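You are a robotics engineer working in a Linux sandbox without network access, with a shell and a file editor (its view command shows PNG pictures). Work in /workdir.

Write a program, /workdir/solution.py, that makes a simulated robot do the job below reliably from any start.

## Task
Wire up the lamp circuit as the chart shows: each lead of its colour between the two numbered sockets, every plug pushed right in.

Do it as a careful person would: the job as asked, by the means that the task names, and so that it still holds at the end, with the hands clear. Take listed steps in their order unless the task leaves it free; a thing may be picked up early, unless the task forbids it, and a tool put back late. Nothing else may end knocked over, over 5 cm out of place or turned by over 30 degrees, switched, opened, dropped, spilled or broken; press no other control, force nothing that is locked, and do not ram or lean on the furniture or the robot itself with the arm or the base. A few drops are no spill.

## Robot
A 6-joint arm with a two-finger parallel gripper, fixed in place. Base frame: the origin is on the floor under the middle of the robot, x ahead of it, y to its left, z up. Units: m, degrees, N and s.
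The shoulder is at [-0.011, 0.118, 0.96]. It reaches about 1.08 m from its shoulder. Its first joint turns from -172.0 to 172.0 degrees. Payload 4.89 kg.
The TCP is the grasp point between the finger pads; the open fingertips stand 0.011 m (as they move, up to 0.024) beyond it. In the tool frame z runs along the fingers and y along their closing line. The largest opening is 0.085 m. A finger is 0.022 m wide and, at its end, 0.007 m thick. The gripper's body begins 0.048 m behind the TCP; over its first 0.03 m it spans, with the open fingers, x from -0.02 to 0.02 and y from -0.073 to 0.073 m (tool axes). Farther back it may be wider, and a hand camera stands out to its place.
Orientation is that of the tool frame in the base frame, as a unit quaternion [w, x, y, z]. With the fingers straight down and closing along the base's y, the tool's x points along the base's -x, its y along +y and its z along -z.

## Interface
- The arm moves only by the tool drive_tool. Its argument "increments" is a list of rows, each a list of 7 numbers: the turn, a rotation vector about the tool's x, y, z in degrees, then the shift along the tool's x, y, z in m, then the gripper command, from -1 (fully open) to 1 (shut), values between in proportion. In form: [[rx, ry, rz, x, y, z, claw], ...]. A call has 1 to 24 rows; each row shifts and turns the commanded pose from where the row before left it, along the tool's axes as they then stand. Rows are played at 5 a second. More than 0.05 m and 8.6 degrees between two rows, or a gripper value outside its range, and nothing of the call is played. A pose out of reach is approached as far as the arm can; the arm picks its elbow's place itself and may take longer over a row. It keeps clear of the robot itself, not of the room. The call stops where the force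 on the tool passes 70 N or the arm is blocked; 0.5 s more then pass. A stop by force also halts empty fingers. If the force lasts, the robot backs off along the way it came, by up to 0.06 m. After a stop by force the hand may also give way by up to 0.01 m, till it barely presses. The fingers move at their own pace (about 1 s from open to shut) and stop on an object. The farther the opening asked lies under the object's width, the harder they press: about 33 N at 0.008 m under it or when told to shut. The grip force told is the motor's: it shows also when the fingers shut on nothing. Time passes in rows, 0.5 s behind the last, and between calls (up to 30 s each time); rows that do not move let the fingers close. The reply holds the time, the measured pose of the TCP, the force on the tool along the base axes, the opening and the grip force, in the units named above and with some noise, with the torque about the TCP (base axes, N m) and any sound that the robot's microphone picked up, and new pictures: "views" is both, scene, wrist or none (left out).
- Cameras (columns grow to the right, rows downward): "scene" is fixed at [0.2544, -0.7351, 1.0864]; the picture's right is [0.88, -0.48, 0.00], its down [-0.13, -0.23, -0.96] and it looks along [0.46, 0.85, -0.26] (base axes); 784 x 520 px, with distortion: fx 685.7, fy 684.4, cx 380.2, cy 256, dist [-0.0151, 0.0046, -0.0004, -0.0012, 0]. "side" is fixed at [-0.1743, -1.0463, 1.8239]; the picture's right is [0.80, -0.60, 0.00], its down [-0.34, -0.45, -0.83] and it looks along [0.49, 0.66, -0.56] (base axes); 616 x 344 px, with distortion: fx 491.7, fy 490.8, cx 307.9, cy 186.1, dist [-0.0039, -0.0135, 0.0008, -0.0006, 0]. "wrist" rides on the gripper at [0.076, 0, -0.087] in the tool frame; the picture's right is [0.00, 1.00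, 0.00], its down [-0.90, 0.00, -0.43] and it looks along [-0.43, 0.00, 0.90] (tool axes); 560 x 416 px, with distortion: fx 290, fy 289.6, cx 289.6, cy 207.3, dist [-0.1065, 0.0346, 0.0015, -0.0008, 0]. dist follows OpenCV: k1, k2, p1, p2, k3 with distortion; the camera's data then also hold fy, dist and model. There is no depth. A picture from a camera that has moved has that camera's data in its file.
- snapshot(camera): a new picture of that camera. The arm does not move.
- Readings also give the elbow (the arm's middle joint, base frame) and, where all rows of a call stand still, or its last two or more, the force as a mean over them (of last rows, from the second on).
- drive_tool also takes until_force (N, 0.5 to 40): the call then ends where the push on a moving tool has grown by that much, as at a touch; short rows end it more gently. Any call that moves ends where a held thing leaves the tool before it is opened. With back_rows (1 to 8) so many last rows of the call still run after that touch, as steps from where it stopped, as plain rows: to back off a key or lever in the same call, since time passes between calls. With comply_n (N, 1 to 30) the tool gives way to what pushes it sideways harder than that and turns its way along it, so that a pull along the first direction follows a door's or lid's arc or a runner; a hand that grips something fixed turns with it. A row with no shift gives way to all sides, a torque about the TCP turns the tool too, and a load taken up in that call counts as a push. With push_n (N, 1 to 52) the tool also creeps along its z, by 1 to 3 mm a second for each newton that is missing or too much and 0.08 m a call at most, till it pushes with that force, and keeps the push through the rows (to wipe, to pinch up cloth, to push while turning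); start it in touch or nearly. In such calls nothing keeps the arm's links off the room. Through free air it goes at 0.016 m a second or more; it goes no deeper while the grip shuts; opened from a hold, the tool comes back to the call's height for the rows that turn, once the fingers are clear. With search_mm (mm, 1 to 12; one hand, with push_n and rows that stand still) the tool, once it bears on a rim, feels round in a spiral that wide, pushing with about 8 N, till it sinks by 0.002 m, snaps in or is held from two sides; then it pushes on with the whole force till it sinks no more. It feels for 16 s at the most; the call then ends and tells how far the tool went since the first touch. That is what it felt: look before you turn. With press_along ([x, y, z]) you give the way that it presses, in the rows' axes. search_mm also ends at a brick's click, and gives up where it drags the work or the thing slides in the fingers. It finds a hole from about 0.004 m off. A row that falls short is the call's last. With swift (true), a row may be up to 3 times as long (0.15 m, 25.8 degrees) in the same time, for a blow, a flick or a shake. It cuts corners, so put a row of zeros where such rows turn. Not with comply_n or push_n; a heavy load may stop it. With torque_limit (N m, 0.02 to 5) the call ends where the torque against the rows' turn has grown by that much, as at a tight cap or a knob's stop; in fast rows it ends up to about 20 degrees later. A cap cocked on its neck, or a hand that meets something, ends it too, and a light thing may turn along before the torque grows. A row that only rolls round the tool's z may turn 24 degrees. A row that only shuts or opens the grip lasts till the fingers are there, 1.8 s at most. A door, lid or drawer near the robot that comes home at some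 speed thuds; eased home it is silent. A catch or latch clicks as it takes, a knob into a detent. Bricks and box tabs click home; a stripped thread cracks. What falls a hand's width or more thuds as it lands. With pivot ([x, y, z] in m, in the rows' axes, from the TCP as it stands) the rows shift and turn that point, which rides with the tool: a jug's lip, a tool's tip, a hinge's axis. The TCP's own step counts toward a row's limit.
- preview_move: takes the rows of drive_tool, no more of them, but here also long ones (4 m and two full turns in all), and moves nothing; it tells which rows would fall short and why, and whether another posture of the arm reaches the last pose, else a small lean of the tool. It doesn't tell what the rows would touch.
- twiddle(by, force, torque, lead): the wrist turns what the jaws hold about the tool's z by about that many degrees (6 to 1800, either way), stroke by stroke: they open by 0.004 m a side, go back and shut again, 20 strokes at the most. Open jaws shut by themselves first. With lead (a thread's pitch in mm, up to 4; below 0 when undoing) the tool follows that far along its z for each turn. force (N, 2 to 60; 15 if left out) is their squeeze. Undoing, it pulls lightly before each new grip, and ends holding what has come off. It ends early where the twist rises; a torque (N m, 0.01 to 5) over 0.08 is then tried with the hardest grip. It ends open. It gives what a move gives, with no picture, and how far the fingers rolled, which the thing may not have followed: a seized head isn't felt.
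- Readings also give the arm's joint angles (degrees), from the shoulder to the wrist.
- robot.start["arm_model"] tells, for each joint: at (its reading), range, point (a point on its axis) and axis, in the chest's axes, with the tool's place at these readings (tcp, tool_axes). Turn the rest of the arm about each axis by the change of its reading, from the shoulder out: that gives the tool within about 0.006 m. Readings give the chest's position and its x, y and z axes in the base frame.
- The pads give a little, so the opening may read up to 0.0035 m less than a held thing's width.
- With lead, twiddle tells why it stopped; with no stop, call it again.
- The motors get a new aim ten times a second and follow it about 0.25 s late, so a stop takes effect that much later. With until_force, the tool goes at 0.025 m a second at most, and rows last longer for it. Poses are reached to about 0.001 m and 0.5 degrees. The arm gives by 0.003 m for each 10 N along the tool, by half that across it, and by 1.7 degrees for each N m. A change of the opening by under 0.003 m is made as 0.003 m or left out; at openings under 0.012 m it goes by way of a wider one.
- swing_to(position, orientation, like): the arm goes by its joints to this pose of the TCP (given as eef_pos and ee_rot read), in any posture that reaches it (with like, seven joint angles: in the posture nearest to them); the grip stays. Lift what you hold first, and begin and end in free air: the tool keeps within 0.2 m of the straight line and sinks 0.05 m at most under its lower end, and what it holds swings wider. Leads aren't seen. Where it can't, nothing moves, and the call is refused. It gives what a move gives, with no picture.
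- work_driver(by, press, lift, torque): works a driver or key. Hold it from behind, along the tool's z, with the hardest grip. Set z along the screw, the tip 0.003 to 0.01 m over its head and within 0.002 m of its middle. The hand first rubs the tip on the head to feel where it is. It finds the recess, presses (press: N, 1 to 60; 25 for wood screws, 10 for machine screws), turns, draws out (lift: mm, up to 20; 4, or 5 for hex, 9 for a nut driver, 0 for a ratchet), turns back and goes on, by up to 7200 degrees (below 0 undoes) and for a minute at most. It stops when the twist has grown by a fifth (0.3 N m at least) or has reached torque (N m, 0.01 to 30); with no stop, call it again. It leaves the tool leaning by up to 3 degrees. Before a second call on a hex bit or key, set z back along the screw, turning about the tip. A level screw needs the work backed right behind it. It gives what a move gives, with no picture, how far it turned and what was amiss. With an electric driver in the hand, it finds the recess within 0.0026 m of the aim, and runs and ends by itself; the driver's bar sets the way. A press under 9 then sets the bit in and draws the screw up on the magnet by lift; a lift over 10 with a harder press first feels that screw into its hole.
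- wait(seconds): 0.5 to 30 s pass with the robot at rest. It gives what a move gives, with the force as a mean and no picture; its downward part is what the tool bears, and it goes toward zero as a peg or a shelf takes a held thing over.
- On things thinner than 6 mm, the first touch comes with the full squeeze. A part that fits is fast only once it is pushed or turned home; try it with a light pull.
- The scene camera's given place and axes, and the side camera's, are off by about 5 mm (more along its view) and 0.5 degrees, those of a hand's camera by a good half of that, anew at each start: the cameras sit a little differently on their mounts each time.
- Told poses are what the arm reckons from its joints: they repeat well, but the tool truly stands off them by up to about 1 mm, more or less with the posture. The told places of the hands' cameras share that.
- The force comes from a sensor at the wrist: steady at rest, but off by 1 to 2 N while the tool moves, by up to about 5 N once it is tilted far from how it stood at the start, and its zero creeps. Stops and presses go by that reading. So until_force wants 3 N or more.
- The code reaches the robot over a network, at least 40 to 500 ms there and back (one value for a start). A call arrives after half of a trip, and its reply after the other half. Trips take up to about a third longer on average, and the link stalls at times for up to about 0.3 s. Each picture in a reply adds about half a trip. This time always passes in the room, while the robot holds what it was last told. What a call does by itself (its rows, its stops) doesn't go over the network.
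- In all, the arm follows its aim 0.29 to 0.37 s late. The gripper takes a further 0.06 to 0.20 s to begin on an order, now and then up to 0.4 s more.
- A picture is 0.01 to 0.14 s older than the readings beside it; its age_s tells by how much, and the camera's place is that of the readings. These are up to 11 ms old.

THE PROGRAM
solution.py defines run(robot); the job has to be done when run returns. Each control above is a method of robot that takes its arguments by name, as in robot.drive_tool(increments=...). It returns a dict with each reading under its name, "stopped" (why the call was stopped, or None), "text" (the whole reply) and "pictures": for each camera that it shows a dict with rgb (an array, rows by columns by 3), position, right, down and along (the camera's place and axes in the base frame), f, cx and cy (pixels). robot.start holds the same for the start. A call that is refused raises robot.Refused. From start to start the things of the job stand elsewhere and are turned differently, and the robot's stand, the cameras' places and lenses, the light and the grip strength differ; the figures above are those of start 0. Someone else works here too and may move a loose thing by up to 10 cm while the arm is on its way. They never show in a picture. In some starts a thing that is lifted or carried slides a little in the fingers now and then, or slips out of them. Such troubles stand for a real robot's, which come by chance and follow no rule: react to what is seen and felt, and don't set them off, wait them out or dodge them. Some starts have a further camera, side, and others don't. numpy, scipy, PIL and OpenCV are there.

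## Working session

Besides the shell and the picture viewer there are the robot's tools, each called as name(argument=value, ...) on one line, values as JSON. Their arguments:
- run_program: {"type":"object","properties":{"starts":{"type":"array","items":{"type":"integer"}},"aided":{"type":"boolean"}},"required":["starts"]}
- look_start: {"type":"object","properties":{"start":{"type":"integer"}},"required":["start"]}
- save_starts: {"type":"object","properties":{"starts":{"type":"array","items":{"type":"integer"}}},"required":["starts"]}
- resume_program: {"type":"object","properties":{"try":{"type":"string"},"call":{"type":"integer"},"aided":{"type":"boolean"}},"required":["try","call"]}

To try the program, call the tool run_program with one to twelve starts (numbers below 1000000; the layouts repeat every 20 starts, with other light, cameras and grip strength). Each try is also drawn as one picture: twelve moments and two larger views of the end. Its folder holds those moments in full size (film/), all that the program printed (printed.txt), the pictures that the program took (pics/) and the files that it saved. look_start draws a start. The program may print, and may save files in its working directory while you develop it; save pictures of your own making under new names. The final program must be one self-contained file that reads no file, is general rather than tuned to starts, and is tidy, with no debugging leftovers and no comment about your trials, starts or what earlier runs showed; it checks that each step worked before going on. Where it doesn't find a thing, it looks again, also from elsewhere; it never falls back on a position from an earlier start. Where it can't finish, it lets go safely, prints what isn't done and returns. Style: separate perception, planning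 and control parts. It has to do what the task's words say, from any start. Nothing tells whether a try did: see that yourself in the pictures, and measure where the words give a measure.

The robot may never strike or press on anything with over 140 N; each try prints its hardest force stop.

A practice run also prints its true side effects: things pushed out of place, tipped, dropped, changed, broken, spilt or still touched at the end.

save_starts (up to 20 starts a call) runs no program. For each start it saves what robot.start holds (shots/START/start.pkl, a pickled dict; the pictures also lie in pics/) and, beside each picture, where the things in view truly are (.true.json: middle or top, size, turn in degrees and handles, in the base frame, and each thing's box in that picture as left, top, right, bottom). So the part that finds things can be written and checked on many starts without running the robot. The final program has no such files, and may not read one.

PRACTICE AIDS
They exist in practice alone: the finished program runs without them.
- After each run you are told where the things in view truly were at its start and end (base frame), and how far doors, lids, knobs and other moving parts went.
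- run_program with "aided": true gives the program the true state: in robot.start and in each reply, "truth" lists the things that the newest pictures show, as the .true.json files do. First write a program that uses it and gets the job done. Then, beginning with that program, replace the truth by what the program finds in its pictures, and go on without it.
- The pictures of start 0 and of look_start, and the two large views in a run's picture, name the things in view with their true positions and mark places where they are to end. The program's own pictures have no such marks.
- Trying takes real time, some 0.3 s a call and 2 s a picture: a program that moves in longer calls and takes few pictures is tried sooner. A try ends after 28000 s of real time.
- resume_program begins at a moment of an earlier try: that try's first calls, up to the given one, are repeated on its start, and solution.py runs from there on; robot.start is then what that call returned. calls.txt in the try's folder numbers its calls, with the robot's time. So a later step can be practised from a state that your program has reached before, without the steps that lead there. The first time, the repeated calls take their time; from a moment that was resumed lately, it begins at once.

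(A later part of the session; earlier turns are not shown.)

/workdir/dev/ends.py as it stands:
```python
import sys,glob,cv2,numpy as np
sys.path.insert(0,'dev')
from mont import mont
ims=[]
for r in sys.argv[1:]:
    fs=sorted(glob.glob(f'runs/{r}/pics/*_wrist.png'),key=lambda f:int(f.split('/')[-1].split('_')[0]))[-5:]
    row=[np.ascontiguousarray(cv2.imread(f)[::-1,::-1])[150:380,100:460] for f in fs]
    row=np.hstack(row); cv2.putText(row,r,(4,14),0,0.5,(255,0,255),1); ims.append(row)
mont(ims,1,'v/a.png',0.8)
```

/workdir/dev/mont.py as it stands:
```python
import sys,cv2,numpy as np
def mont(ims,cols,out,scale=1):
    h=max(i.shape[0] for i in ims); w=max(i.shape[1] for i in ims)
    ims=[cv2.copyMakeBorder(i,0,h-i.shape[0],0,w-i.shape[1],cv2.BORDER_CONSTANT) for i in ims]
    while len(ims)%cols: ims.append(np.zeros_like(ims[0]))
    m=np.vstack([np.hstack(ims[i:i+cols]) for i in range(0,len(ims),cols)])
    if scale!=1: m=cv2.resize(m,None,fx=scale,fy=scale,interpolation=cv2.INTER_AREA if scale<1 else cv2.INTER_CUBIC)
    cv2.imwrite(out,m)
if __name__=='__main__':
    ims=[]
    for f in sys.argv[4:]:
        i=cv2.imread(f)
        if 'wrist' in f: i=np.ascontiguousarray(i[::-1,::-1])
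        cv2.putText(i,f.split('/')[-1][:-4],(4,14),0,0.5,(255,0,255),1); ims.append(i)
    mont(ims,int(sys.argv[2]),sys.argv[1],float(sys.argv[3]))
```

View /workdir/v/a.png

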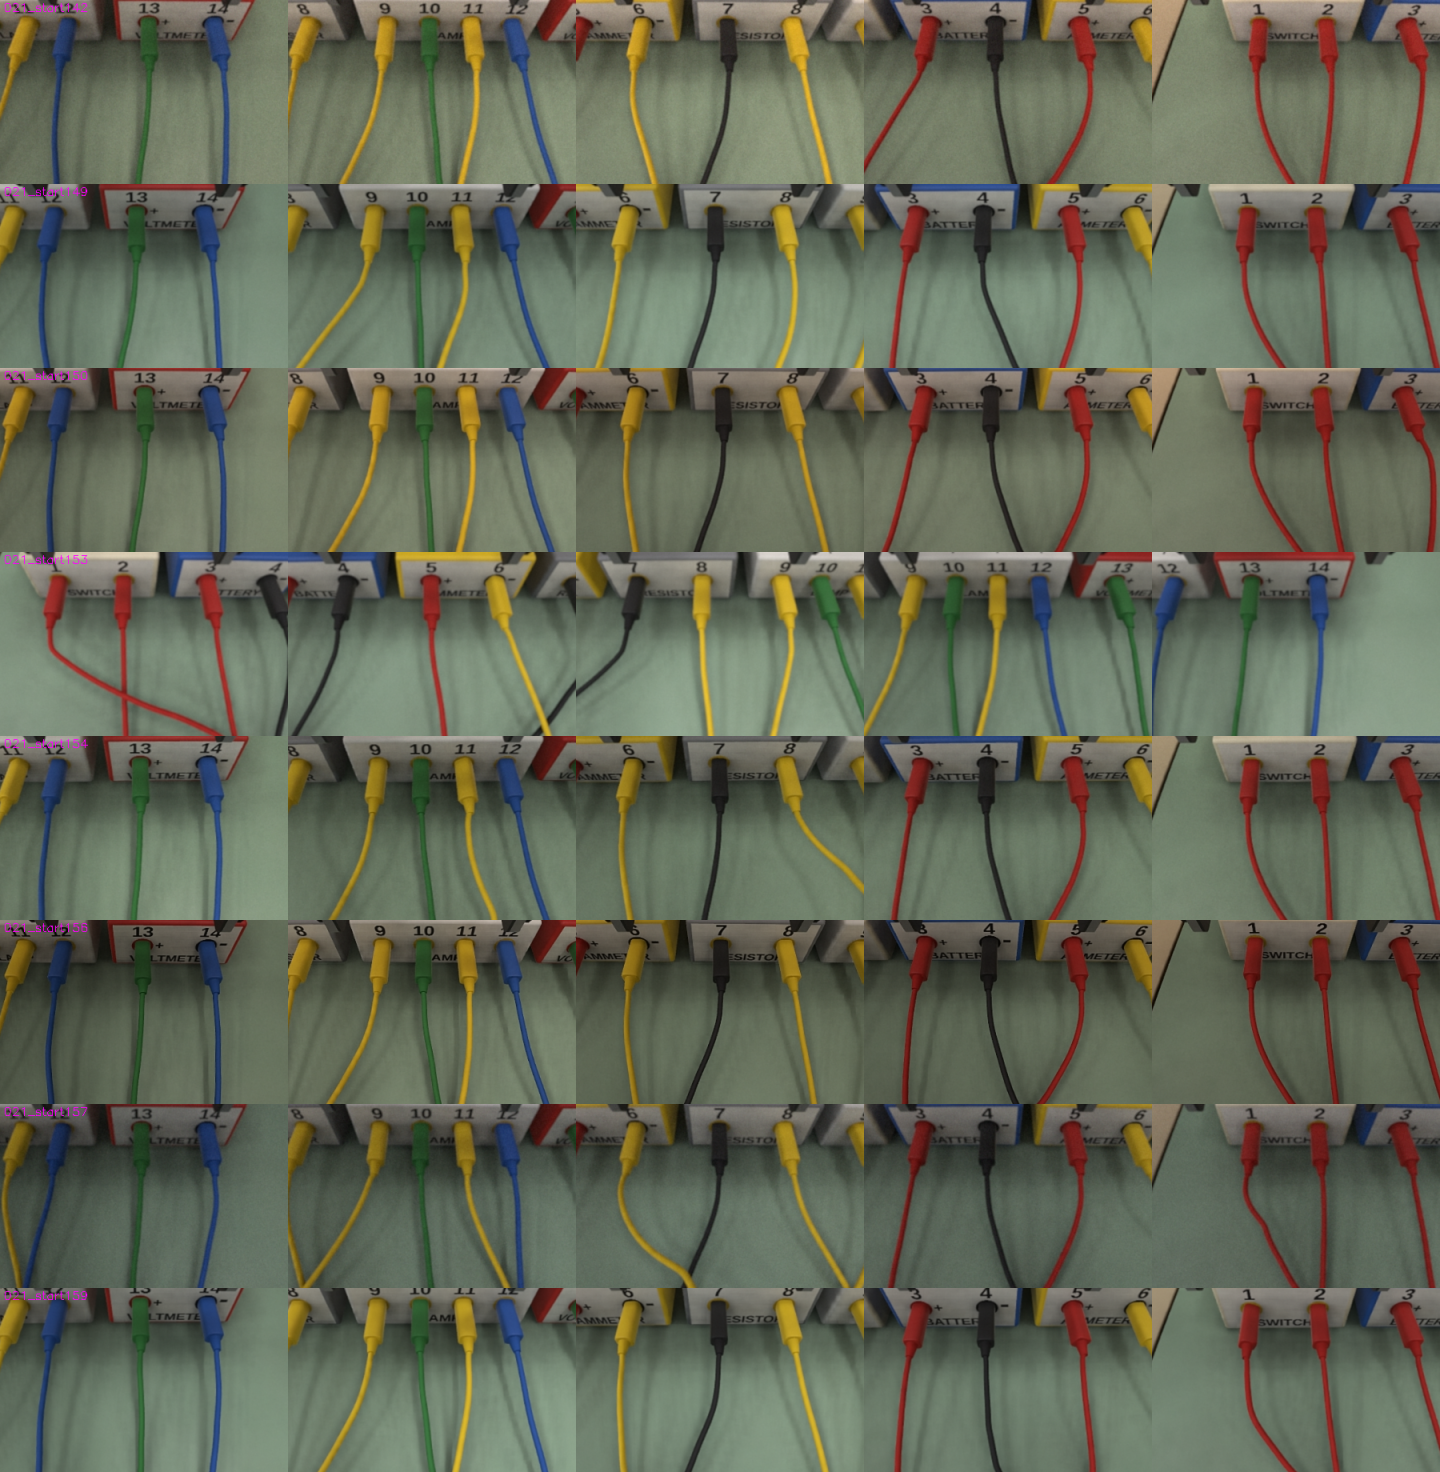

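run_program(starts=[160,161,163,164,165,167,172,175], aided=false)

```text
start 160: the program ran to its end; ended at 1285 s after 540 calls; force stops 0; side effects: none; picture: runs/022_start160/film.png
truly, at the start (base frame, m): red lead middle [0.588, 0.113, 0.742]; red plug middle [0.708, 0.163, 0.746], turned -77.0 degrees; red plug middle [0.718, 0.12, 0.746], turned -77.0 degrees; red lead middle [0.619, 0.298, 0.744]; red plug middle [0.724, 0.372, 0.746], turned -68.0 degrees; red plug middle [0.744, 0.337, 0.746], turned -68.0 degrees; yellow lead middle [0.541, -0.115, 0.742]; yellow plug middle [0.666, -0.152, 0.746], turned -116.0 degrees; yellow plug middle [0.646, -0.191, 0.746], turned -116.0 degrees; yellow lead middle [0.6, -0.01, 0.742]; yellow plug middle [0.704, 0.067, 0.746], turned -64.0 degrees; yellow plug middle [0.724, 0.028, 0.746], turned -63.0 degrees; black lead middle [0.53, -0.036, 0.742]; black plug middle [0.659, -0.044, 0.747], turned -104.0 degrees; black plug middle [0.65, -0.089, 0.746], turned -100.0 degrees; green lead middle [0.636, 0.287, 0.743]
truly, at the end (base frame, m): red lead middle [0.719, 0.25, 0.75]; red plug middle [0.831, 0.368, 0.766], turned -90.0 degrees; red plug middle [0.831, 0.13, 0.766], turned -90.0 degrees; red lead middle [0.709, 0.288, 0.76]; red plug middle [0.831, 0.25, 0.766], turned 90.0 degrees; red plug middle [0.831, 0.316, 0.766], turned -103.0 degrees; yellow lead middle [0.707, -0.103, 0.75]; yellow plug middle [0.831, -0.041, 0.766], turned -90.0 degrees; yellow plug middle [0.831, -0.17, 0.766], turned -90.0 degrees; yellow lead middle [0.711, -0.013, 0.751]; yellow plug middle [0.831, 0.079, 0.766], turned -90.0 degrees; yellow plug middle [0.831, -0.104, 0.766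], turned -90.0 degrees; black lead middle [0.712, 0.11, 0.751]; black plug middle [0.831, 0.197, 0.766], turned -90.0 degrees; black plug middle [0.831, 0.011, 0.766], turned -90.0 degrees; green lead middle [0.707, -0.204, 0.751]

start 161: the program ran to its end; ended at 1800 s after 690 calls; force stops 0; side effects: none; picture: runs/022_start161/film.png
truly, at the start (base frame, m): red lead middle [0.564, 0.131, 0.742]; red plug middle [0.674, 0.207, 0.746], turned -63.0 degrees; red plug middle [0.687, 0.163, 0.746], turned -63.0 degrees; red lead middle [0.523, 0.411, 0.742]; red plug middle [0.646, 0.453, 0.746], turned -81.0 degrees; red plug middle [0.654, 0.409, 0.746], turned -81.0 degrees; yellow lead middle [0.458, -0.206, 0.742]; yellow plug middle [0.569, -0.138, 0.746], turned -68.0 degrees; yellow plug middle [0.585, -0.178, 0.746], turned -68.0 degrees; yellow lead middle [0.495, 0.039, 0.743]; yellow plug middle [0.619, 0.1, 0.746], turned -73.0 degrees; yellow plug middle [0.613, 0.06, 0.746], turned -69.0 degrees; black lead middle [0.507, 0.004, 0.743]; black plug middle [0.642, 0.0, 0.746], turned -97.0 degrees; black plug middle [0.623, -0.04, 0.746], turned -98.0 degrees; green lead middle [0.561, 0.274, 0.742]
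truly, at the end (base frame, m): red lead middle [0.619, 0.3, 0.752]; red plug middle [0.732, 0.418, 0.766], turned -90.0 degrees; red plug middle [0.731, 0.18, 0.766], turned -90.0 degrees; red lead middle [0.605, 0.335, 0.75]; red plug middle [0.732, 0.366, 0.766], turned -90.0 degrees; red plug middle [0.732, 0.299, 0.766], turned -90.0 degrees; yellow lead middle [0.626, -0.025, 0.751]; yellow plug middle [0.731, 0.009, 0.766], turned -90.0 degrees; yellow plug middle [0.731, -0.12, 0.766], turned -90.0 degrees; yellow lead middle [0.628, 0.071, 0.753]; yellow plug middle [0.731, 0.128, 0.766], turned -90.0 degrees; yellow plug middle [0.731, -0.054, 0.766], turned -67.0 degrees; black lead middle [0.659, 0.137, 0.765]; black plug middle [0.731, 0.247, 0.766], turned -90.0 degrees; black plug middle [0.731, 0.061, 0.766], turned -90.0 degrees; green lead middle [0.606, -0.155, 0.752]

start 163: the program ran to its end; ended at 1478 s after 629 calls; force stops 0; side effects: none; picture: runs/022_start163/film.png
truly, at the start (base frame, m): red lead middle [0.455, 0.189, 0.742]; red plug middle [0.584, 0.208, 0.746], turned -91.0 degrees; red plug middle [0.583, 0.164, 0.746], turned -91.0 degrees; red lead middle [0.51, 0.327, 0.743]; red plug middle [0.615, 0.406, 0.746], turned -61.0 degrees; red plug middle [0.633, 0.366, 0.746], turned -65.0 degrees; yellow lead middle [0.5, -0.167, 0.742]; yellow plug middle [0.629, -0.151, 0.746], turned -93.0 degrees; yellow plug middle [0.627, -0.195, 0.746], turned -93.0 degrees; yellow lead middle [0.452, 0.02, 0.742]; yellow plug middle [0.546, 0.11, 0.746], turned -56.0 degrees; yellow plug middle [0.57, 0.073, 0.746], turned -56.0 degrees; black lead middle [0.461, -0.028, 0.744]; black plug middle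 [0.584, 0.014, 0.746], turned -81.0 degrees; black plug middle [0.591, -0.029, 0.746], turned -81.0 degrees; green lead middle [0.455, 0.262, 0.743]
truly, at the end (base frame, m): red lead middle [0.568, 0.301, 0.753]; red plug middle [0.681, 0.418, 0.766], turned -90.0 degrees; red plug middle [0.681, 0.181, 0.766], turned -90.0 degrees; red lead middle [0.557, 0.318, 0.753]; red plug middle [0.681, 0.299, 0.766], turned 90.0 degrees; red plug middle [0.681, 0.367, 0.766], turned 90.0 degrees; yellow lead middle [0.566, -0.054, 0.764]; yellow plug middle [0.681, 0.009, 0.766], turned 90.0 degrees; yellow plug middle [0.681, -0.12, 0.766], turned -82.0 degrees; yellow lead middle [0.561, 0.042, 0.75]; yellow plug middle [0.681, 0.128, 0.766], turned -90.0 degrees; yellow plug middle [0.681, -0.054, 0.766], turned -90.0 degrees; black lead middle [0.561, 0.154, 0.752]; black plug middle [0.681, 0.247, 0.766], turned -90.0 degrees; black plug middle [0.681, 0.062, 0.766], turned -90.0 degrees; green lead middle [0.557, -0.152, 0.749]

start 164: the program ran to its end; ended at 1508 s after 590 calls; force stops 0; side effects: none; picture: runs/022_start164/film.png
truly, at the start (base frame, m): red lead middle [0.587, -0.012, 0.742]; red plug middle [0.707, 0.038, 0.746], turned -77.0 degrees; red plug middle [0.717, -0.004, 0.746], turned -77.0 degrees; red lead middle [0.528, 0.194, 0.742]; red plug middle [0.649, 0.244, 0.746], turned -77.0 degrees; red plug middle [0.658, 0.201, 0.746], turned -77.0 degrees; yellow lead middle [0.593, -0.33, 0.743]; yellow plug middle [0.706, -0.273, 0.746], turned -77.0 degrees; yellow plug middle [0.725, -0.316, 0.746], turned -77.0 degrees; yellow lead middle [0.616, -0.087, 0.742]; yellow plug middle [0.745, -0.075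, 0.746], turned -94.0 degrees; yellow plug middle [0.742, -0.119, 0.746], turned -94.0 degrees; black lead middle [0.584, -0.154, 0.742]; black plug middle [0.713, -0.172, 0.746], turned -108.0 degrees; black plug middle [0.7, -0.214, 0.746], turned -108.0 degrees; green lead middle [0.615, 0.179, 0.744]
truly, at the end (base frame, m): red lead middle [0.671, 0.149, 0.759]; red plug middle [0.782, 0.268, 0.766], turned 90.0 degrees; red plug middle [0.781, 0.03, 0.766], turned -89.0 degrees; red lead middle [0.654, 0.177, 0.751]; red plug middle [0.782, 0.216, 0.766], turned -90.0 degrees; red plug middle [0.782, 0.149, 0.766], turned -90.0 degrees; yellow lead middle [0.656, -0.204, 0.75]; yellow plug middle [0.781, -0.141, 0.766], turned -90.0 degrees; yellow plug middle [0.781, -0.27, 0.766], turned -90.0 degrees; yellow lead middle [0.661, -0.111, 0.751]; yellow plug middle [0.781, -0.022, 0.766], turned -90.0 degrees; yellow plug middle [0.781, -0.205, 0.766], turned -90.0 degrees; black lead middle [0.661, 0.003, 0.75]; black plug middle [0.781, 0.097, 0.766], turned -90.0 degrees; black plug middle [0.781, -0.089, 0.766], turned -90.0 degrees; green lead middle [0.665, -0.332, 0.751]

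start 165: the program ran to its end; ended at 1470 s after 584 calls; force stops 0; side effects: none; picture: runs/022_start165/film.png
truly, at the start (base frame, m): red lead middle [0.551, 0.106, 0.742]; red plug middle [0.681, 0.094, 0.746], turned -105.0 degrees; red plug middle [0.669, 0.051, 0.746], turned -105.0 degrees; red lead middle [0.546, 0.227, 0.743]; red plug middle [0.641, 0.311, 0.746], turned -65.0 degrees; red plug middle [0.668, 0.276, 0.746], turned -58.0 degrees; yellow lead middle [0.515, -0.194, 0.743]; yellow plug middle [0.644, -0.202, 0.746], turned -101.0 degrees; yellow plug middle [0.635, -0.246, 0.746], turned -102.0 degrees; yellow lead middle [0.546, -0.053, 0.742]; yellow plug middle [0.666, -0.003, 0.746], turned -77.0 degrees; yellow plug middle [0.676, -0.046, 0.746], turned -77.0 degrees; black lead middle [0.515, -0.134, 0.742]; black plug middle [0.64, -0.101, 0.746], turned -85.0 degrees; black plug middle [0.644, -0.145, 0.746], turned -90.0 degrees; green lead middle [0.515, 0.201, 0.745]
truly, at the end (base frame, m): red lead middle [0.623, 0.197, 0.762]; red plug middle [0.731, 0.318, 0.766], turned 90.0 degrees; red plug middle [0.731, 0.08, 0.766], turned -90.0 degrees; red lead middle [0.614, 0.219, 0.754]; red plug middle [0.731, 0.267, 0.766], turned 90.0 degrees; red plug middle [0.731, 0.2, 0.766], turned 90.0 degrees; yellow lead middle [0.607, -0.154, 0.749]; yellow plug middle [0.731, -0.091, 0.766], turned -90.0 degrees; yellow plug middle [0.731, -0.22, 0.766], turned -90.0 degrees; yellow lead middle [0.612, -0.063, 0.758]; yellow plug middle [0.731, 0.028, 0.766], turned 90.0 degrees; yellow plug middle [0.731, -0.154, 0.766], turned -89.0 degrees; black lead middle [0.611, 0.054, 0.75]; black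 plug middle [0.731, 0.147, 0.766], turned -90.0 degrees; black plug middle [0.731, -0.038, 0.766], turned -90.0 degrees; green lead middle [0.607, -0.256, 0.751]

start 167: the program ran to its end; ended at 1271 s after 502 calls; force stops 0; side effects: none; picture: runs/022_start167/film.png
truly, at the start (base frame, m): red lead middle [0.489, 0.139, 0.742]; red plug middle [0.609, 0.161, 0.746], turned -85.0 degrees; red plug middle [0.624, 0.116, 0.746], turned -99.0 degrees; red lead middle [0.567, 0.338, 0.742]; red plug middle [0.693, 0.371, 0.746], turned -85.0 degrees; red plug middle [0.697, 0.327, 0.746], turned -85.0 degrees; yellow lead middle [0.565, -0.184, 0.742]; yellow plug middle [0.693, -0.161, 0.746], turned -89.0 degrees; yellow plug middle [0.694, -0.205, 0.746], turned -89.0 degrees; yellow lead middle [0.478, 0.062, 0.742]; yellow plug middle [0.607, 0.049, 0.746], turned -106.0 degrees; yellow plug middle [0.595, 0.007, 0.746], turned -106.0 degrees; black lead middle [0.564, 0.057, 0.743]; black plug middle [0.692, 0.037, 0.746], turned -109.0 degrees; black plug middle [0.678, -0.005, 0.746], turned -109.0 degrees; green lead middle [0.54, 0.23, 0.742]
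truly, at the end (base frame, m): red lead middle [0.619, 0.252, 0.752]; red plug middle [0.731, 0.368, 0.766], turned -90.0 degrees; red plug middle [0.731, 0.13, 0.766], turned -90.0 degrees; red lead middle [0.605, 0.271, 0.75]; red plug middle [0.731, 0.316, 0.766], turned -90.0 degrees; red plug middle [0.731, 0.249, 0.766], turned -90.0 degrees; yellow lead middle [0.607, -0.104, 0.749]; yellow plug middle [0.731, -0.041, 0.766], turned -90.0 degrees; yellow plug middle [0.731, -0.17, 0.766], turned -90.0 degrees; yellow lead middle [0.638, 0.037, 0.753]; yellow plug middle [0.731, 0.079, 0.766], turned -90.0 degrees; yellow plug middle [0.731, -0.104, 0.766], turned -90.0 degrees; black lead middle [0.615, 0.092, 0.751]; black plug middle [0.731, 0.197, 0.766], turned -90.0 degrees; black plug middle [0.731, 0.011, 0.766], turned -90.0 degrees; green lead middle [0.606, -0.205, 0.751]

start 172: the program ran to its end; ended at 1195 s after 539 calls; force stops 0; side effects: none; picture: runs/022_start172/film.png
truly, at the start (base frame, m): red lead middle [0.461, 0.208, 0.743]; red plug middle [0.588, 0.238, 0.746], turned -86.0 degrees; red plug middle [0.589, 0.194, 0.746], turned -88.0 degrees; red lead middle [0.49, 0.353, 0.743]; red plug middle [0.6, 0.422, 0.746], turned -67.0 degrees; red plug middle [0.617, 0.381, 0.746], turned -69.0 degrees; yellow lead middle [0.485, -0.127, 0.742]; yellow plug middle [0.615, -0.116, 0.746], turned -95.0 degrees; yellow plug middle [0.611, -0.16, 0.746], turned -95.0 degrees; yellow lead middle [0.441, 0.152, 0.743]; yellow plug middle [0.566, 0.132, 0.746], turned -105.0 degrees; yellow plug middle [0.557, 0.087, 0.746], turned -112.0 degrees; black lead middle [0.471, -0.054, 0.742]; black plug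 middle [0.595, -0.016, 0.746], turned -82.0 degrees; black plug middle [0.601, -0.059, 0.746], turned -82.0 degrees; green lead middle [0.478, 0.292, 0.743]
truly, at the end (base frame, m): red lead middle [0.571, 0.286, 0.751]; red plug middle [0.682, 0.418, 0.766], turned -90.0 degrees; red plug middle [0.681, 0.18, 0.766], turned -90.0 degrees; red lead middle [0.555, 0.331, 0.75]; red plug middle [0.682, 0.366, 0.766], turned -90.0 degrees; red plug middle [0.682, 0.299, 0.766], turned -90.0 degrees; yellow lead middle [0.557, -0.06, 0.75]; yellow plug middle [0.681, 0.009, 0.766], turned -90.0 degrees; yellow plug middle [0.681, -0.12, 0.766], turned -90.0 degrees; yellow lead middle [0.587, 0.086, 0.755]; yellow plug middle [0.681, 0.128, 0.766], turned -90.0 degrees; yellow plug middle [0.681, -0.054, 0.766], turned -91.0 degrees; black lead middle [0.566, 0.136, 0.751]; black plug middle [0.681, 0.247, 0.766], turned -90.0 degrees; black plug middle [0.681, 0.061, 0.766], turned -90.0 degrees; green lead middle [0.557, -0.149, 0.75]

start 175: the program ran to its end; ended at 1338 s after 544 calls; force stops 0; side effects: none; picture: runs/022_start175/film.png
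truly, at the start (base frame, m): red lead middle [0.669, 0.183, 0.742]; red plug middle [0.799, 0.186, 0.746], turned -98.0 degrees; red plug middle [0.793, 0.143, 0.746], turned -98.0 degrees; red lead middle [0.632, 0.382, 0.742]; red plug middle [0.762, 0.375, 0.746], turned -103.0 degrees; red plug middle [0.753, 0.332, 0.746], turned -103.0 degrees; yellow lead middle [0.71, -0.154, 0.742]; yellow plug middle [0.84, -0.18, 0.746], turned -117.0 degrees; yellow plug middle [0.82, -0.219, 0.746], turned -117.0 degrees; yellow lead middle [0.664, 0.008, 0.742]; yellow plug middle [0.784, 0.058, 0.746], turned -76.0 degrees; yellow plug middle [0.794, 0.016, 0.746], turned -82.0 degrees; black lead middle [0.616, -0.052, 0.743]; black plug middle [0.736, -0.083, 0.746], turned -113.0 degrees; black plug middle [0.733, -0.116, 0.746], turned -112.0 degrees; green lead middle [0.666, 0.298, 0.742]
truly, at the end (base frame, m): red lead middle [0.768, 0.25, 0.752]; red plug middle [0.881, 0.368, 0.766], turned -90.0 degrees; red plug middle [0.881, 0.131, 0.766], turned -90.0 degrees; red lead middle [0.755, 0.271, 0.75]; red plug middle [0.881, 0.317, 0.766], turned -90.0 degrees; red plug middle [0.881, 0.249, 0.766], turned -90.0 degrees; yellow lead middle [0.758, -0.108, 0.754]; yellow plug middle [0.881, -0.17, 0.766], turned 90.0 degrees; yellow plug middle [0.881, -0.04, 0.766], turned 90.0 degrees; yellow lead middle [0.761, -0.011, 0.75]; yellow plug middle [0.881, 0.078, 0.766], turned -90.0 degrees; yellow plug middle [0.881, -0.104, 0.766], turned -90.0 degrees; black lead middle [0.761, 0.105, 0.752]; black plug middle [0.881, 0.197, 0.766], turned -90.0 degrees; black plug middle [0.881, 0.012, 0.766], turned -90.0 degrees; green lead middle [0.757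, -0.201, 0.749]
```

```bash
cd /workdir; cmp solution.py dev/final_021.py && echo same; for r in runs/022_*; do echo $r: $(cat $r/printed.txt); done; python3 dev/ends.py $(ls runs | grep ^022_); head -5 runs/022_start161/calls.txt; tail -3 runs/022_start161/calls.txt; ls runs/022_start161 runs/022_start161/film
```

```text
same
runs/022_start160:
runs/022_start161:
runs/022_start163:
runs/022_start164:
runs/022_start165:
runs/022_start167:
runs/022_start172:
runs/022_start175:
1 1.9 s drive_tool
2 3.2 s drive_tool
3 6.7 s drive_tool
4 8.0 s drive_tool
5 10.9 s drive_tool
688 1795.3 s drive_tool
689 1796.5 s drive_tool
690 1799.3 s drive_tool
runs/022_start161:
calls.txt
film
film.png
pics
printed.txt
solution.py

runs/022_start161/film:
00_0s.png
01_54s.png
02_108s.png
03_182s.png
04_259s.png
05_434s.png
06_605s.png
07_902s.png
08_1062s.png
09_1311s.png
10_1530s.png
11_1800s.png
```

View /workdir/v/a.png

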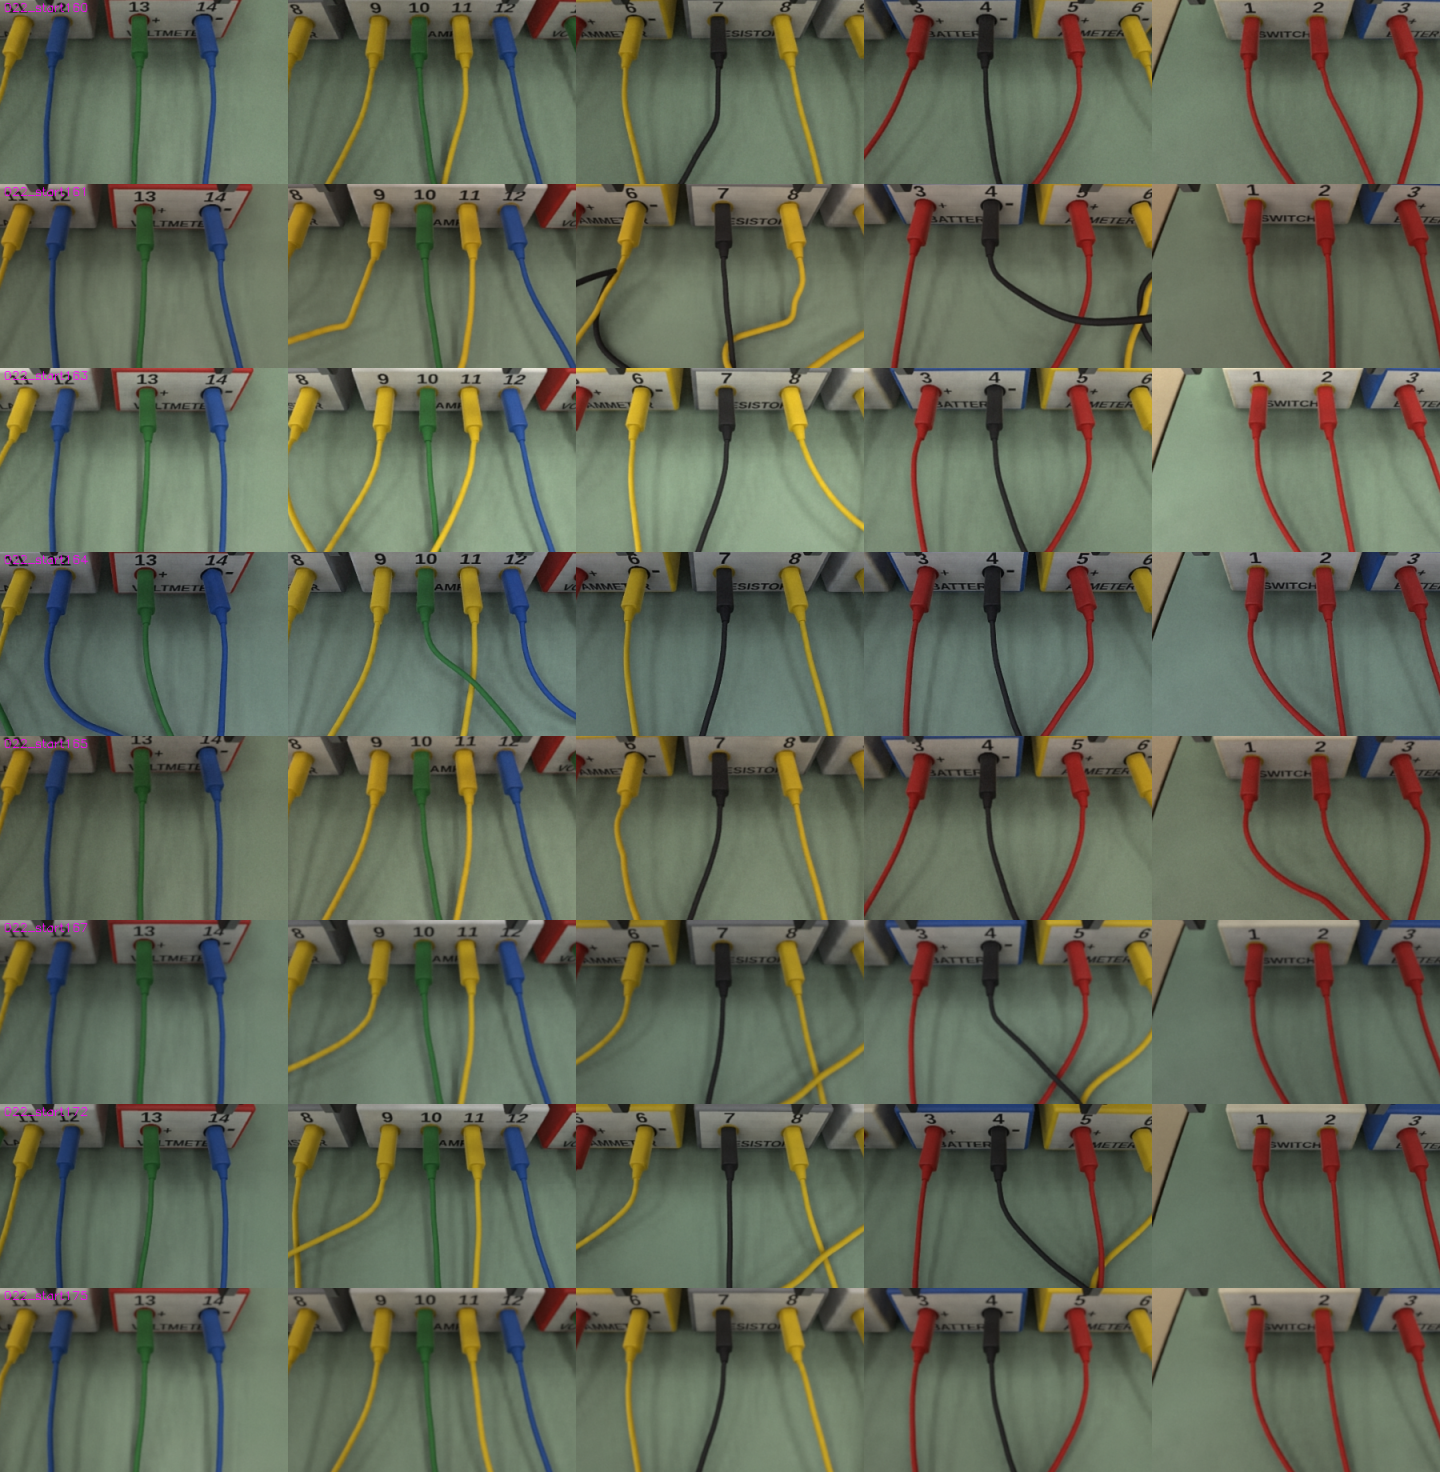

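View /workdir/runs/022_start161/film.png

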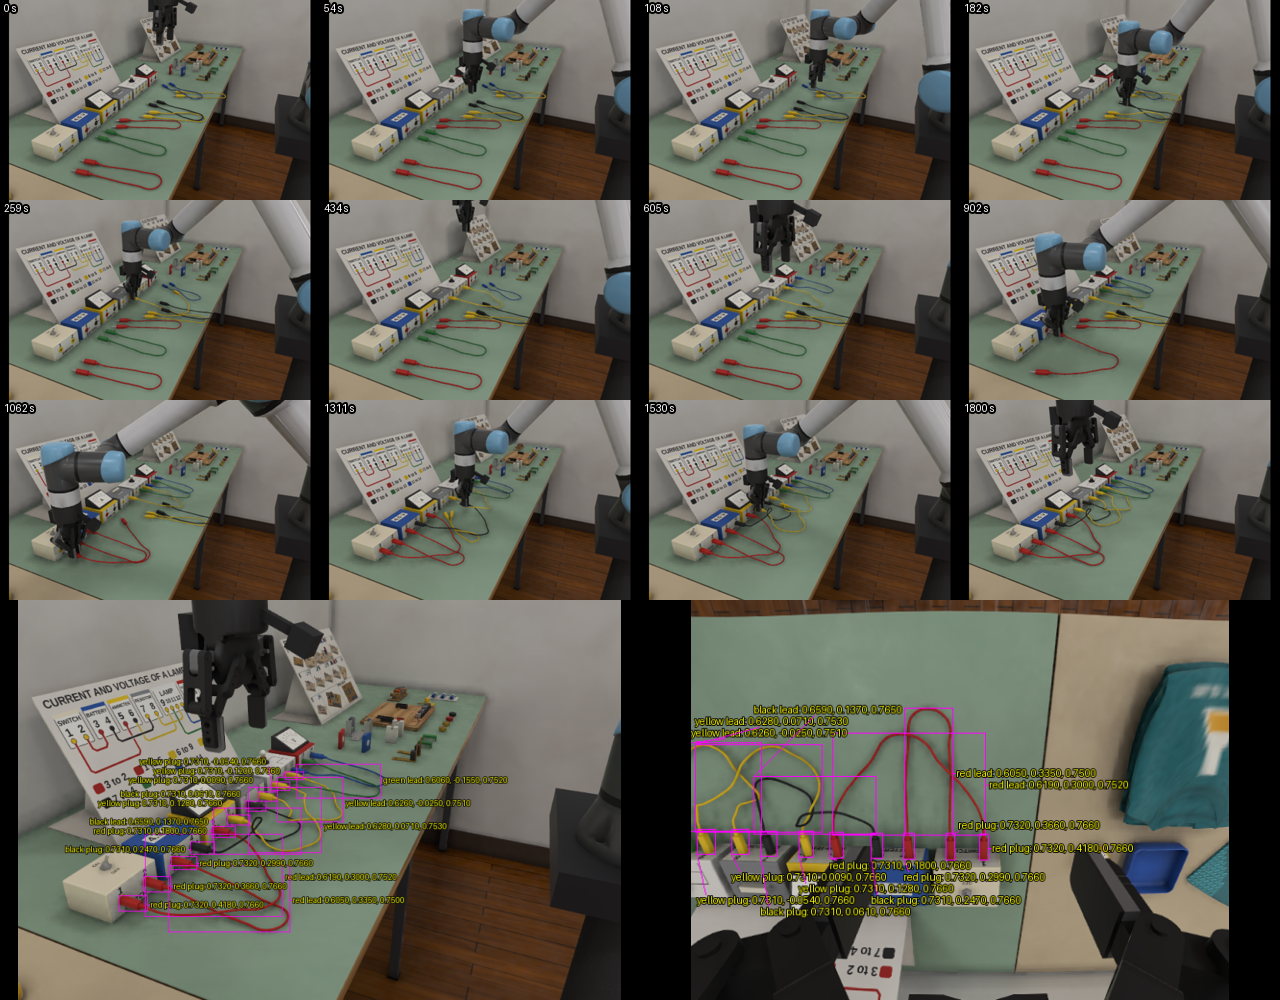

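run_program(starts=[166,168,171,178,176,179,181,195], aided=false)

```text
start 166: the program ran to its end; ended at 1453 s after 617 calls; force stops 0; side effects: none; picture: runs/023_start166/film.png
truly, at the start (base frame, m): red lead middle [0.535, 0.139, 0.742]; red plug middle [0.663, 0.117, 0.746], turned -109.0 degrees; red plug middle [0.648, 0.075, 0.746], turned -109.0 degrees; red lead middle [0.522, 0.355, 0.742]; red plug middle [0.651, 0.371, 0.746], turned -92.0 degrees; red plug middle [0.649, 0.327, 0.746], turned -93.0 degrees; yellow lead middle [0.576, -0.177, 0.743]; yellow plug middle [0.691, -0.237, 0.746], turned -127.0 degrees; yellow plug middle [0.665, -0.273, 0.746], turned -126.0 degrees; yellow lead middle [0.49, -0.045, 0.742]; yellow plug middle [0.618, -0.023, 0.746], turned -90.0 degrees; yellow plug middle [0.618, -0.067, 0.746], turned -90.0 degrees; black lead middle [0.523, -0.189, 0.744]; black plug middle [0.637, -0.116, 0.747], turned -70.0 degrees; black plug middle [0.648, -0.168, 0.746], turned -67.0 degrees; green lead middle [0.552, 0.27, 0.742]
truly, at the end (base frame, m): red lead middle [0.618, 0.197, 0.754]; red plug middle [0.731, 0.318, 0.766], turned -90.0 degrees; red plug middle [0.731, 0.081, 0.766], turned -90.0 degrees; red lead middle [0.604, 0.228, 0.75]; red plug middle [0.731, 0.266, 0.766], turned -90.0 degrees; red plug middle [0.731, 0.2, 0.766], turned -90.0 degrees; yellow lead middle [0.62, -0.162, 0.751]; yellow plug middle [0.731, -0.22, 0.766], turned 89.0 degrees; yellow plug middle [0.731, -0.09, 0.766], turned 90.0 degrees; yellow lead middle [0.612, -0.066, 0.751]; yellow plug middle [0.731, 0.028, 0.766], turned -90.0 degrees; yellow plug middle [0.731, -0.154, 0.766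], turned -90.0 degrees; black lead middle [0.623, 0.021, 0.76]; black plug middle [0.731, 0.147, 0.766], turned -90.0 degrees; black plug middle [0.731, -0.038, 0.766], turned -90.0 degrees; green lead middle [0.607, -0.257, 0.752]

start 168: the program ran to its end; ended at 1208 s after 531 calls; force stops 0; side effects: none; picture: runs/023_start168/film.png
truly, at the start (base frame, m): red lead middle [0.496, 0.279, 0.742]; red plug middle [0.626, 0.287, 0.746], turned -96.0 degrees; red plug middle [0.621, 0.243, 0.746], turned -96.0 degrees; red lead middle [0.527, 0.504, 0.742]; red plug middle [0.654, 0.476, 0.746], turned -112.0 degrees; red plug middle [0.637, 0.435, 0.746], turned -112.0 degrees; yellow lead middle [0.432, -0.074, 0.741]; yellow plug middle [0.561, -0.055, 0.746], turned -91.0 degrees; yellow plug middle [0.56, -0.099, 0.746], turned -91.0 degrees; yellow lead middle [0.453, 0.121, 0.742]; yellow plug middle [0.575, 0.165, 0.746], turned -80.0 degrees; yellow plug middle [0.583, 0.121, 0.746], turned -80.0 degrees; black lead middle [0.557, 0.085, 0.742]; black plug middle [0.685, 0.117, 0.746], turned -93.0 degrees; black plug middle [0.683, 0.073, 0.746], turned -93.0 degrees; green lead middle [0.564, 0.316, 0.743]
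truly, at the end (base frame, m): red lead middle [0.618, 0.35, 0.753]; red plug middle [0.731, 0.468, 0.766], turned -90.0 degrees; red plug middle [0.731, 0.23, 0.766], turned -90.0 degrees; red lead middle [0.605, 0.37, 0.75]; red plug middle [0.731, 0.416, 0.766], turned -90.0 degrees; red plug middle [0.731, 0.349, 0.766], turned -90.0 degrees; yellow lead middle [0.607, -0.002, 0.75]; yellow plug middle [0.731, 0.059, 0.766], turned -90.0 degrees; yellow plug middle [0.731, -0.07, 0.766], turned -90.0 degrees; yellow lead middle [0.611, 0.087, 0.75]; yellow plug middle [0.731, 0.178, 0.766], turned -90.0 degrees; yellow plug middle [0.731, -0.004, 0.766], turned -90.0 degrees; black lead middle [0.619, 0.204, 0.765]; black plug middle [0.731, 0.297, 0.766], turned 90.0 degrees; black plug middle [0.731, 0.111, 0.766], turned 87.0 degrees; green lead middle [0.607, -0.096, 0.751]

start 171: the program ran to its end; ended at 1497 s after 563 calls; force stops 0; side effects: none; picture: runs/023_start171/film.png
truly, at the start (base frame, m): red lead middle [0.579, 0.201, 0.743]; red plug middle [0.709, 0.187, 0.746], turned -102.0 degrees; red plug middle [0.697, 0.149, 0.746], turned -104.0 degrees; red lead middle [0.578, 0.454, 0.742]; red plug middle [0.708, 0.463, 0.746], turned -96.0 degrees; red plug middle [0.703, 0.419, 0.746], turned -96.0 degrees; yellow lead middle [0.597, -0.135, 0.742]; yellow plug middle [0.727, -0.141, 0.746], turned -102.0 degrees; yellow plug middle [0.717, -0.184, 0.746], turned -102.0 degrees; yellow lead middle [0.566, 0.079, 0.742]; yellow plug middle [0.696, 0.07, 0.746], turned -104.0 degrees; yellow plug middle [0.686, 0.027, 0.746], turned -104.0 degrees; black lead middle [0.492, -0.076, 0.742]; black plug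 middle [0.6, -0.004, 0.746], turned -66.0 degrees; black plug middle [0.618, -0.044, 0.746], turned -66.0 degrees; green lead middle [0.605, 0.229, 0.744]
truly, at the end (base frame, m): red lead middle [0.668, 0.299, 0.752]; red plug middle [0.781, 0.418, 0.766], turned -90.0 degrees; red plug middle [0.781, 0.181, 0.766], turned -90.0 degrees; red lead middle [0.655, 0.328, 0.75]; red plug middle [0.781, 0.366, 0.766], turned -90.0 degrees; red plug middle [0.781, 0.3, 0.766], turned -90.0 degrees; yellow lead middle [0.666, -0.051, 0.765]; yellow plug middle [0.781, 0.009, 0.766], turned 90.0 degrees; yellow plug middle [0.781, -0.12, 0.766], turned -95.0 degrees; yellow lead middle [0.661, 0.04, 0.75]; yellow plug middle [0.781, 0.128, 0.766], turned -90.0 degrees; yellow plug middle [0.781, -0.054, 0.766], turned -90.0 degrees; black lead middle [0.661, 0.158, 0.752]; black plug middle [0.781, 0.247, 0.766], turned -90.0 degrees; black plug middle [0.781, 0.062, 0.766], turned -90.0 degrees; green lead middle [0.657, -0.151, 0.749]

start 178: the program ran to its end; ended at 1767 s after 745 calls; force stops 0; side effects: none; picture: runs/023_start178/film.png
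truly, at the start (base frame, m): red lead middle [0.585, 0.091, 0.742]; red plug middle [0.71, 0.128, 0.746], turned -83.0 degrees; red plug middle [0.715, 0.084, 0.746], turned -83.0 degrees; red lead middle [0.61, 0.323, 0.742]; red plug middle [0.729, 0.375, 0.746], turned -76.0 degrees; red plug middle [0.74, 0.333, 0.746], turned -76.0 degrees; yellow lead middle [0.549, -0.258, 0.744]; yellow plug middle [0.656, -0.182, 0.746], turned -64.0 degrees; yellow plug middle [0.673, -0.224, 0.746], turned -67.0 degrees; yellow lead middle [0.612, -0.025, 0.745]; yellow plug middle [0.735, 0.017, 0.746], turned -85.0 degrees; yellow plug middle [0.739, -0.027, 0.746], turned -85.0 degrees; black lead middle [0.522, -0.02, 0.742]; black plug middle [0.652, -0.026, 0.746], turned -102.0 degrees; black plug middle [0.642, -0.069, 0.746], turned -102.0 degrees; green lead middle [0.601, 0.194, 0.742]
truly, at the end (base frame, m): red lead middle [0.668, 0.25, 0.753]; red plug middle [0.782, 0.368, 0.766], turned -90.0 degrees; red plug middle [0.781, 0.13, 0.766], turned -90.0 degrees; red lead middle [0.655, 0.278, 0.75]; red plug middle [0.782, 0.316, 0.766], turned -90.0 degrees; red plug middle [0.782, 0.249, 0.766], turned -90.0 degrees; yellow lead middle [0.663, -0.119, 0.767]; yellow plug middle [0.781, -0.041, 0.766], turned 90.0 degrees; yellow plug middle [0.781, -0.17, 0.766], turned -90.0 degrees; yellow lead middle [0.671, 0.019, 0.751]; yellow plug middle [0.781, 0.078, 0.766], turned -90.0 degrees; yellow plug middle [0.781, -0.104, 0.766], turned -90.0 degrees; black lead middle [0.667, 0.08, 0.753]; black plug middle [0.781, 0.197, 0.766], turned -90.0 degrees; black plug middle [0.781, 0.011, 0.766], turned -90.0 degrees; green lead middle [0.657, -0.202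, 0.749]

start 176: the program ran to its end; ended at 1365 s after 612 calls; force stops 0; side effects: none; picture: runs/023_start176/film.png
truly, at the start (base frame, m): red lead middle [0.467, -0.001, 0.742]; red plug middle [0.594, 0.027, 0.746], turned -87.0 degrees; red plug middle [0.596, -0.017, 0.746], turned -87.0 degrees; red lead middle [0.449, 0.206, 0.742]; red plug middle [0.571, 0.256, 0.746], turned -75.0 degrees; red plug middle [0.577, 0.213, 0.746], turned -81.0 degrees; yellow lead middle [0.363, -0.294, 0.741]; yellow plug middle [0.491, -0.247, 0.746], turned -72.0 degrees; yellow plug middle [0.432, -0.211, 0.747], turned -26.0 degrees; yellow lead middle [0.512, -0.099, 0.742]; yellow plug middle [0.636, -0.06, 0.746], turned -82.0 degrees; yellow plug middle [0.642, -0.104, 0.746], turned -82.0 degrees; black lead middle [0.512, -0.183, 0.742]; black plug middle [0.642, -0.181, 0.746], turned -98.0 degrees; black plug middle [0.636, -0.224, 0.746], turned -98.0 degrees; green lead middle [0.503, 0.122, 0.742]
truly, at the end (base frame, m): red lead middle [0.568, 0.151, 0.752]; red plug middle [0.681, 0.268, 0.766], turned -90.0 degrees; red plug middle [0.681, 0.031, 0.766], turned -90.0 degrees; red lead middle [0.554, 0.183, 0.75]; red plug middle [0.681, 0.217, 0.766], turned -90.0 degrees; red plug middle [0.681, 0.15, 0.766], turned -90.0 degrees; yellow lead middle [0.556, -0.201, 0.752]; yellow plug middle [0.681, -0.14, 0.766], turned -90.0 degrees; yellow plug middle [0.681, -0.27, 0.766], turned -90.0 degrees; yellow lead middle [0.561, -0.11, 0.75]; yellow plug middle [0.681, -0.022, 0.766], turned -90.0 degrees; yellow plug middle [0.681, -0.204, 0.766], turned -90.0 degrees; black lead middle [0.561, 0.006, 0.752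]; black plug middle [0.681, 0.097, 0.766], turned -90.0 degrees; black plug middle [0.681, -0.088, 0.766], turned -90.0 degrees; green lead middle [0.557, -0.299, 0.75]

start 179: the program ran to its end; ended at 1443 s after 563 calls; force stops 0; side effects: none; picture: runs/023_start179/film.png
truly, at the start (base frame, m): red lead middle [0.466, 0.218, 0.743]; red plug middle [0.595, 0.225, 0.746], turned -95.0 degrees; red plug middle [0.592, 0.191, 0.746], turned -93.0 degrees; red lead middle [0.548, 0.405, 0.742]; red plug middle [0.677, 0.416, 0.746], turned -95.0 degrees; red plug middle [0.673, 0.372, 0.746], turned -95.0 degrees; yellow lead middle [0.476, -0.078, 0.742]; yellow plug middle [0.603, -0.103, 0.746], turned -111.0 degrees; yellow plug middle [0.587, -0.145, 0.746], turned -111.0 degrees; yellow lead middle [0.516, 0.151, 0.743]; yellow plug middle [0.643, 0.132, 0.746], turned -109.0 degrees; yellow plug middle [0.632, 0.09, 0.746], turned -111.0 degrees; black lead middle [0.56, 0.009, 0.742]; black plug middle [0.688, 0.03, 0.746], turned -90.0 degrees; black plug middle [0.688, -0.014, 0.746], turned -90.0 degrees; green lead middle [0.544, 0.277, 0.743]
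truly, at the end (base frame, m): red lead middle [0.62, 0.299, 0.755]; red plug middle [0.731, 0.418, 0.766], turned -90.0 degrees; red plug middle [0.731, 0.18, 0.766], turned -90.0 degrees; red lead middle [0.604, 0.336, 0.75]; red plug middle [0.731, 0.367, 0.766], turned -90.0 degrees; red plug middle [0.731, 0.3, 0.766], turned -90.0 degrees; yellow lead middle [0.606, -0.053, 0.75]; yellow plug middle [0.731, 0.009, 0.766], turned -90.0 degrees; yellow plug middle [0.731, -0.12, 0.766], turned -90.0 degrees; yellow lead middle [0.611, 0.039, 0.751]; yellow plug middle [0.731, 0.128, 0.766], turned -90.0 degrees; yellow plug middle [0.731, -0.054, 0.766], turned -90.0 degrees; black lead middle [0.618, 0.157, 0.766]; black plug middle [0.731, 0.247, 0.766], turned 90.0 degrees; black plug middle [0.731, 0.061, 0.766], turned 84.0 degrees; green lead middle [0.607, -0.156, 0.752]

start 181: the program ran to its end; ended at 1547 s after 622 calls; force stops 0; side effects: none; picture: runs/023_start181/film.png
truly, at the start (base frame, m): red lead middle [0.564, 0.131, 0.742]; red plug middle [0.674, 0.207, 0.746], turned -63.0 degrees; red plug middle [0.687, 0.163, 0.746], turned -63.0 degrees; red lead middle [0.523, 0.411, 0.742]; red plug middle [0.646, 0.453, 0.746], turned -81.0 degrees; red plug middle [0.654, 0.409, 0.746], turned -81.0 degrees; yellow lead middle [0.458, -0.206, 0.742]; yellow plug middle [0.569, -0.138, 0.746], turned -68.0 degrees; yellow plug middle [0.585, -0.178, 0.746], turned -68.0 degrees; yellow lead middle [0.495, 0.039, 0.743]; yellow plug middle [0.619, 0.1, 0.746], turned -73.0 degrees; yellow plug middle [0.613, 0.06, 0.746], turned -69.0 degrees; black lead middle [0.507, 0.004, 0.743]; black plug middle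 [0.642, 0.0, 0.746], turned -97.0 degrees; black plug middle [0.623, -0.04, 0.746], turned -98.0 degrees; green lead middle [0.561, 0.274, 0.742]
truly, at the end (base frame, m): red lead middle [0.619, 0.299, 0.752]; red plug middle [0.732, 0.418, 0.766], turned -90.0 degrees; red plug middle [0.732, 0.18, 0.766], turned -90.0 degrees; red lead middle [0.605, 0.335, 0.75]; red plug middle [0.732, 0.366, 0.766], turned -90.0 degrees; red plug middle [0.732, 0.299, 0.766], turned -90.0 degrees; yellow lead middle [0.608, -0.056, 0.749]; yellow plug middle [0.731, 0.009, 0.766], turned -90.0 degrees; yellow plug middle [0.731, -0.12, 0.766], turned -90.0 degrees; yellow lead middle [0.611, 0.04, 0.75]; yellow plug middle [0.731, 0.128, 0.766], turned -90.0 degrees; yellow plug middle [0.731, -0.054, 0.766], turned -90.0 degrees; black lead middle [0.611, 0.155, 0.751]; black plug middle [0.732, 0.247, 0.766], turned -90.0 degrees; black plug middle [0.731, 0.061, 0.766], turned -90.0 degrees; green lead middle [0.606, -0.155, 0.752]

start 195: the program ran to its end; ended at 1539 s after 565 calls; force stops 0; side effects: none; picture: runs/023_start195/film.png
truly, at the start (base frame, m): red lead middle [0.669, 0.183, 0.742]; red plug middle [0.799, 0.186, 0.746], turned -98.0 degrees; red plug middle [0.793, 0.143, 0.746], turned -98.0 degrees; red lead middle [0.632, 0.382, 0.742]; red plug middle [0.762, 0.375, 0.746], turned -103.0 degrees; red plug middle [0.753, 0.332, 0.746], turned -103.0 degrees; yellow lead middle [0.71, -0.154, 0.742]; yellow plug middle [0.84, -0.18, 0.746], turned -117.0 degrees; yellow plug middle [0.82, -0.219, 0.746], turned -117.0 degrees; yellow lead middle [0.664, 0.008, 0.742]; yellow plug middle [0.784, 0.058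, 0.746], turned -76.0 degrees; yellow plug middle [0.794, 0.016, 0.746], turned -82.0 degrees; black lead middle [0.616, -0.052, 0.743]; black plug middle [0.736, -0.083, 0.746], turned -113.0 degrees; black plug middle [0.733, -0.116, 0.746], turned -112.0 degrees; green lead middle [0.666, 0.298, 0.742]
truly, at the end (base frame, m): red lead middle [0.768, 0.251, 0.752]; red plug middle [0.881, 0.368, 0.766], turned -90.0 degrees; red plug middle [0.881, 0.131, 0.766], turned -90.0 degrees; red lead middle [0.755, 0.271, 0.75]; red plug middle [0.881, 0.317, 0.766], turned -90.0 degrees; red plug middle [0.881, 0.249, 0.766], turned -90.0 degrees; yellow lead middle [0.759, -0.109, 0.753]; yellow plug middle [0.881, -0.17, 0.766], turned 90.0 degrees; yellow plug middle [0.881, -0.04, 0.766], turned 89.0 degrees; yellow lead middle [0.761, -0.011, 0.75]; yellow plug middle [0.881, 0.078, 0.766], turned -90.0 degrees; yellow plug middle [0.881, -0.104, 0.766], turned -90.0 degrees; black lead middle [0.761, 0.106, 0.752]; black plug middle [0.881, 0.197, 0.766], turned -90.0 degrees; black plug middle [0.881, 0.012, 0.766], turned -90.0 degrees; green lead middle [0.757, -0.201, 0.749]
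```

```bash
cd /workdir; for r in runs/021_* runs/022_* runs/023_*; do cmp -s solution.py $r/solution.py || echo differs $r; [ -s $r/printed.txt ] && echo $r: $(cat $r/printed.txt); done; grep -nE "open\(|imread|pickle|truth|print\(" solution.py; python3 dev/lint.py; python3 dev/ends.py $(ls runs | grep ^023_)
```

```text
1757:                print(f"Not done: the {wire.colour} lead from {wire.sockets[0] + 1} to {wire.sockets[1] + 1}.")
1767:            print("The sockets were not found.")
1769:        print(f"Stopped early: {trouble!r}")
no doc __init__ 9
no doc __init__ 11
no doc __init__ 18
no doc __init__ 10
1771 lines
```

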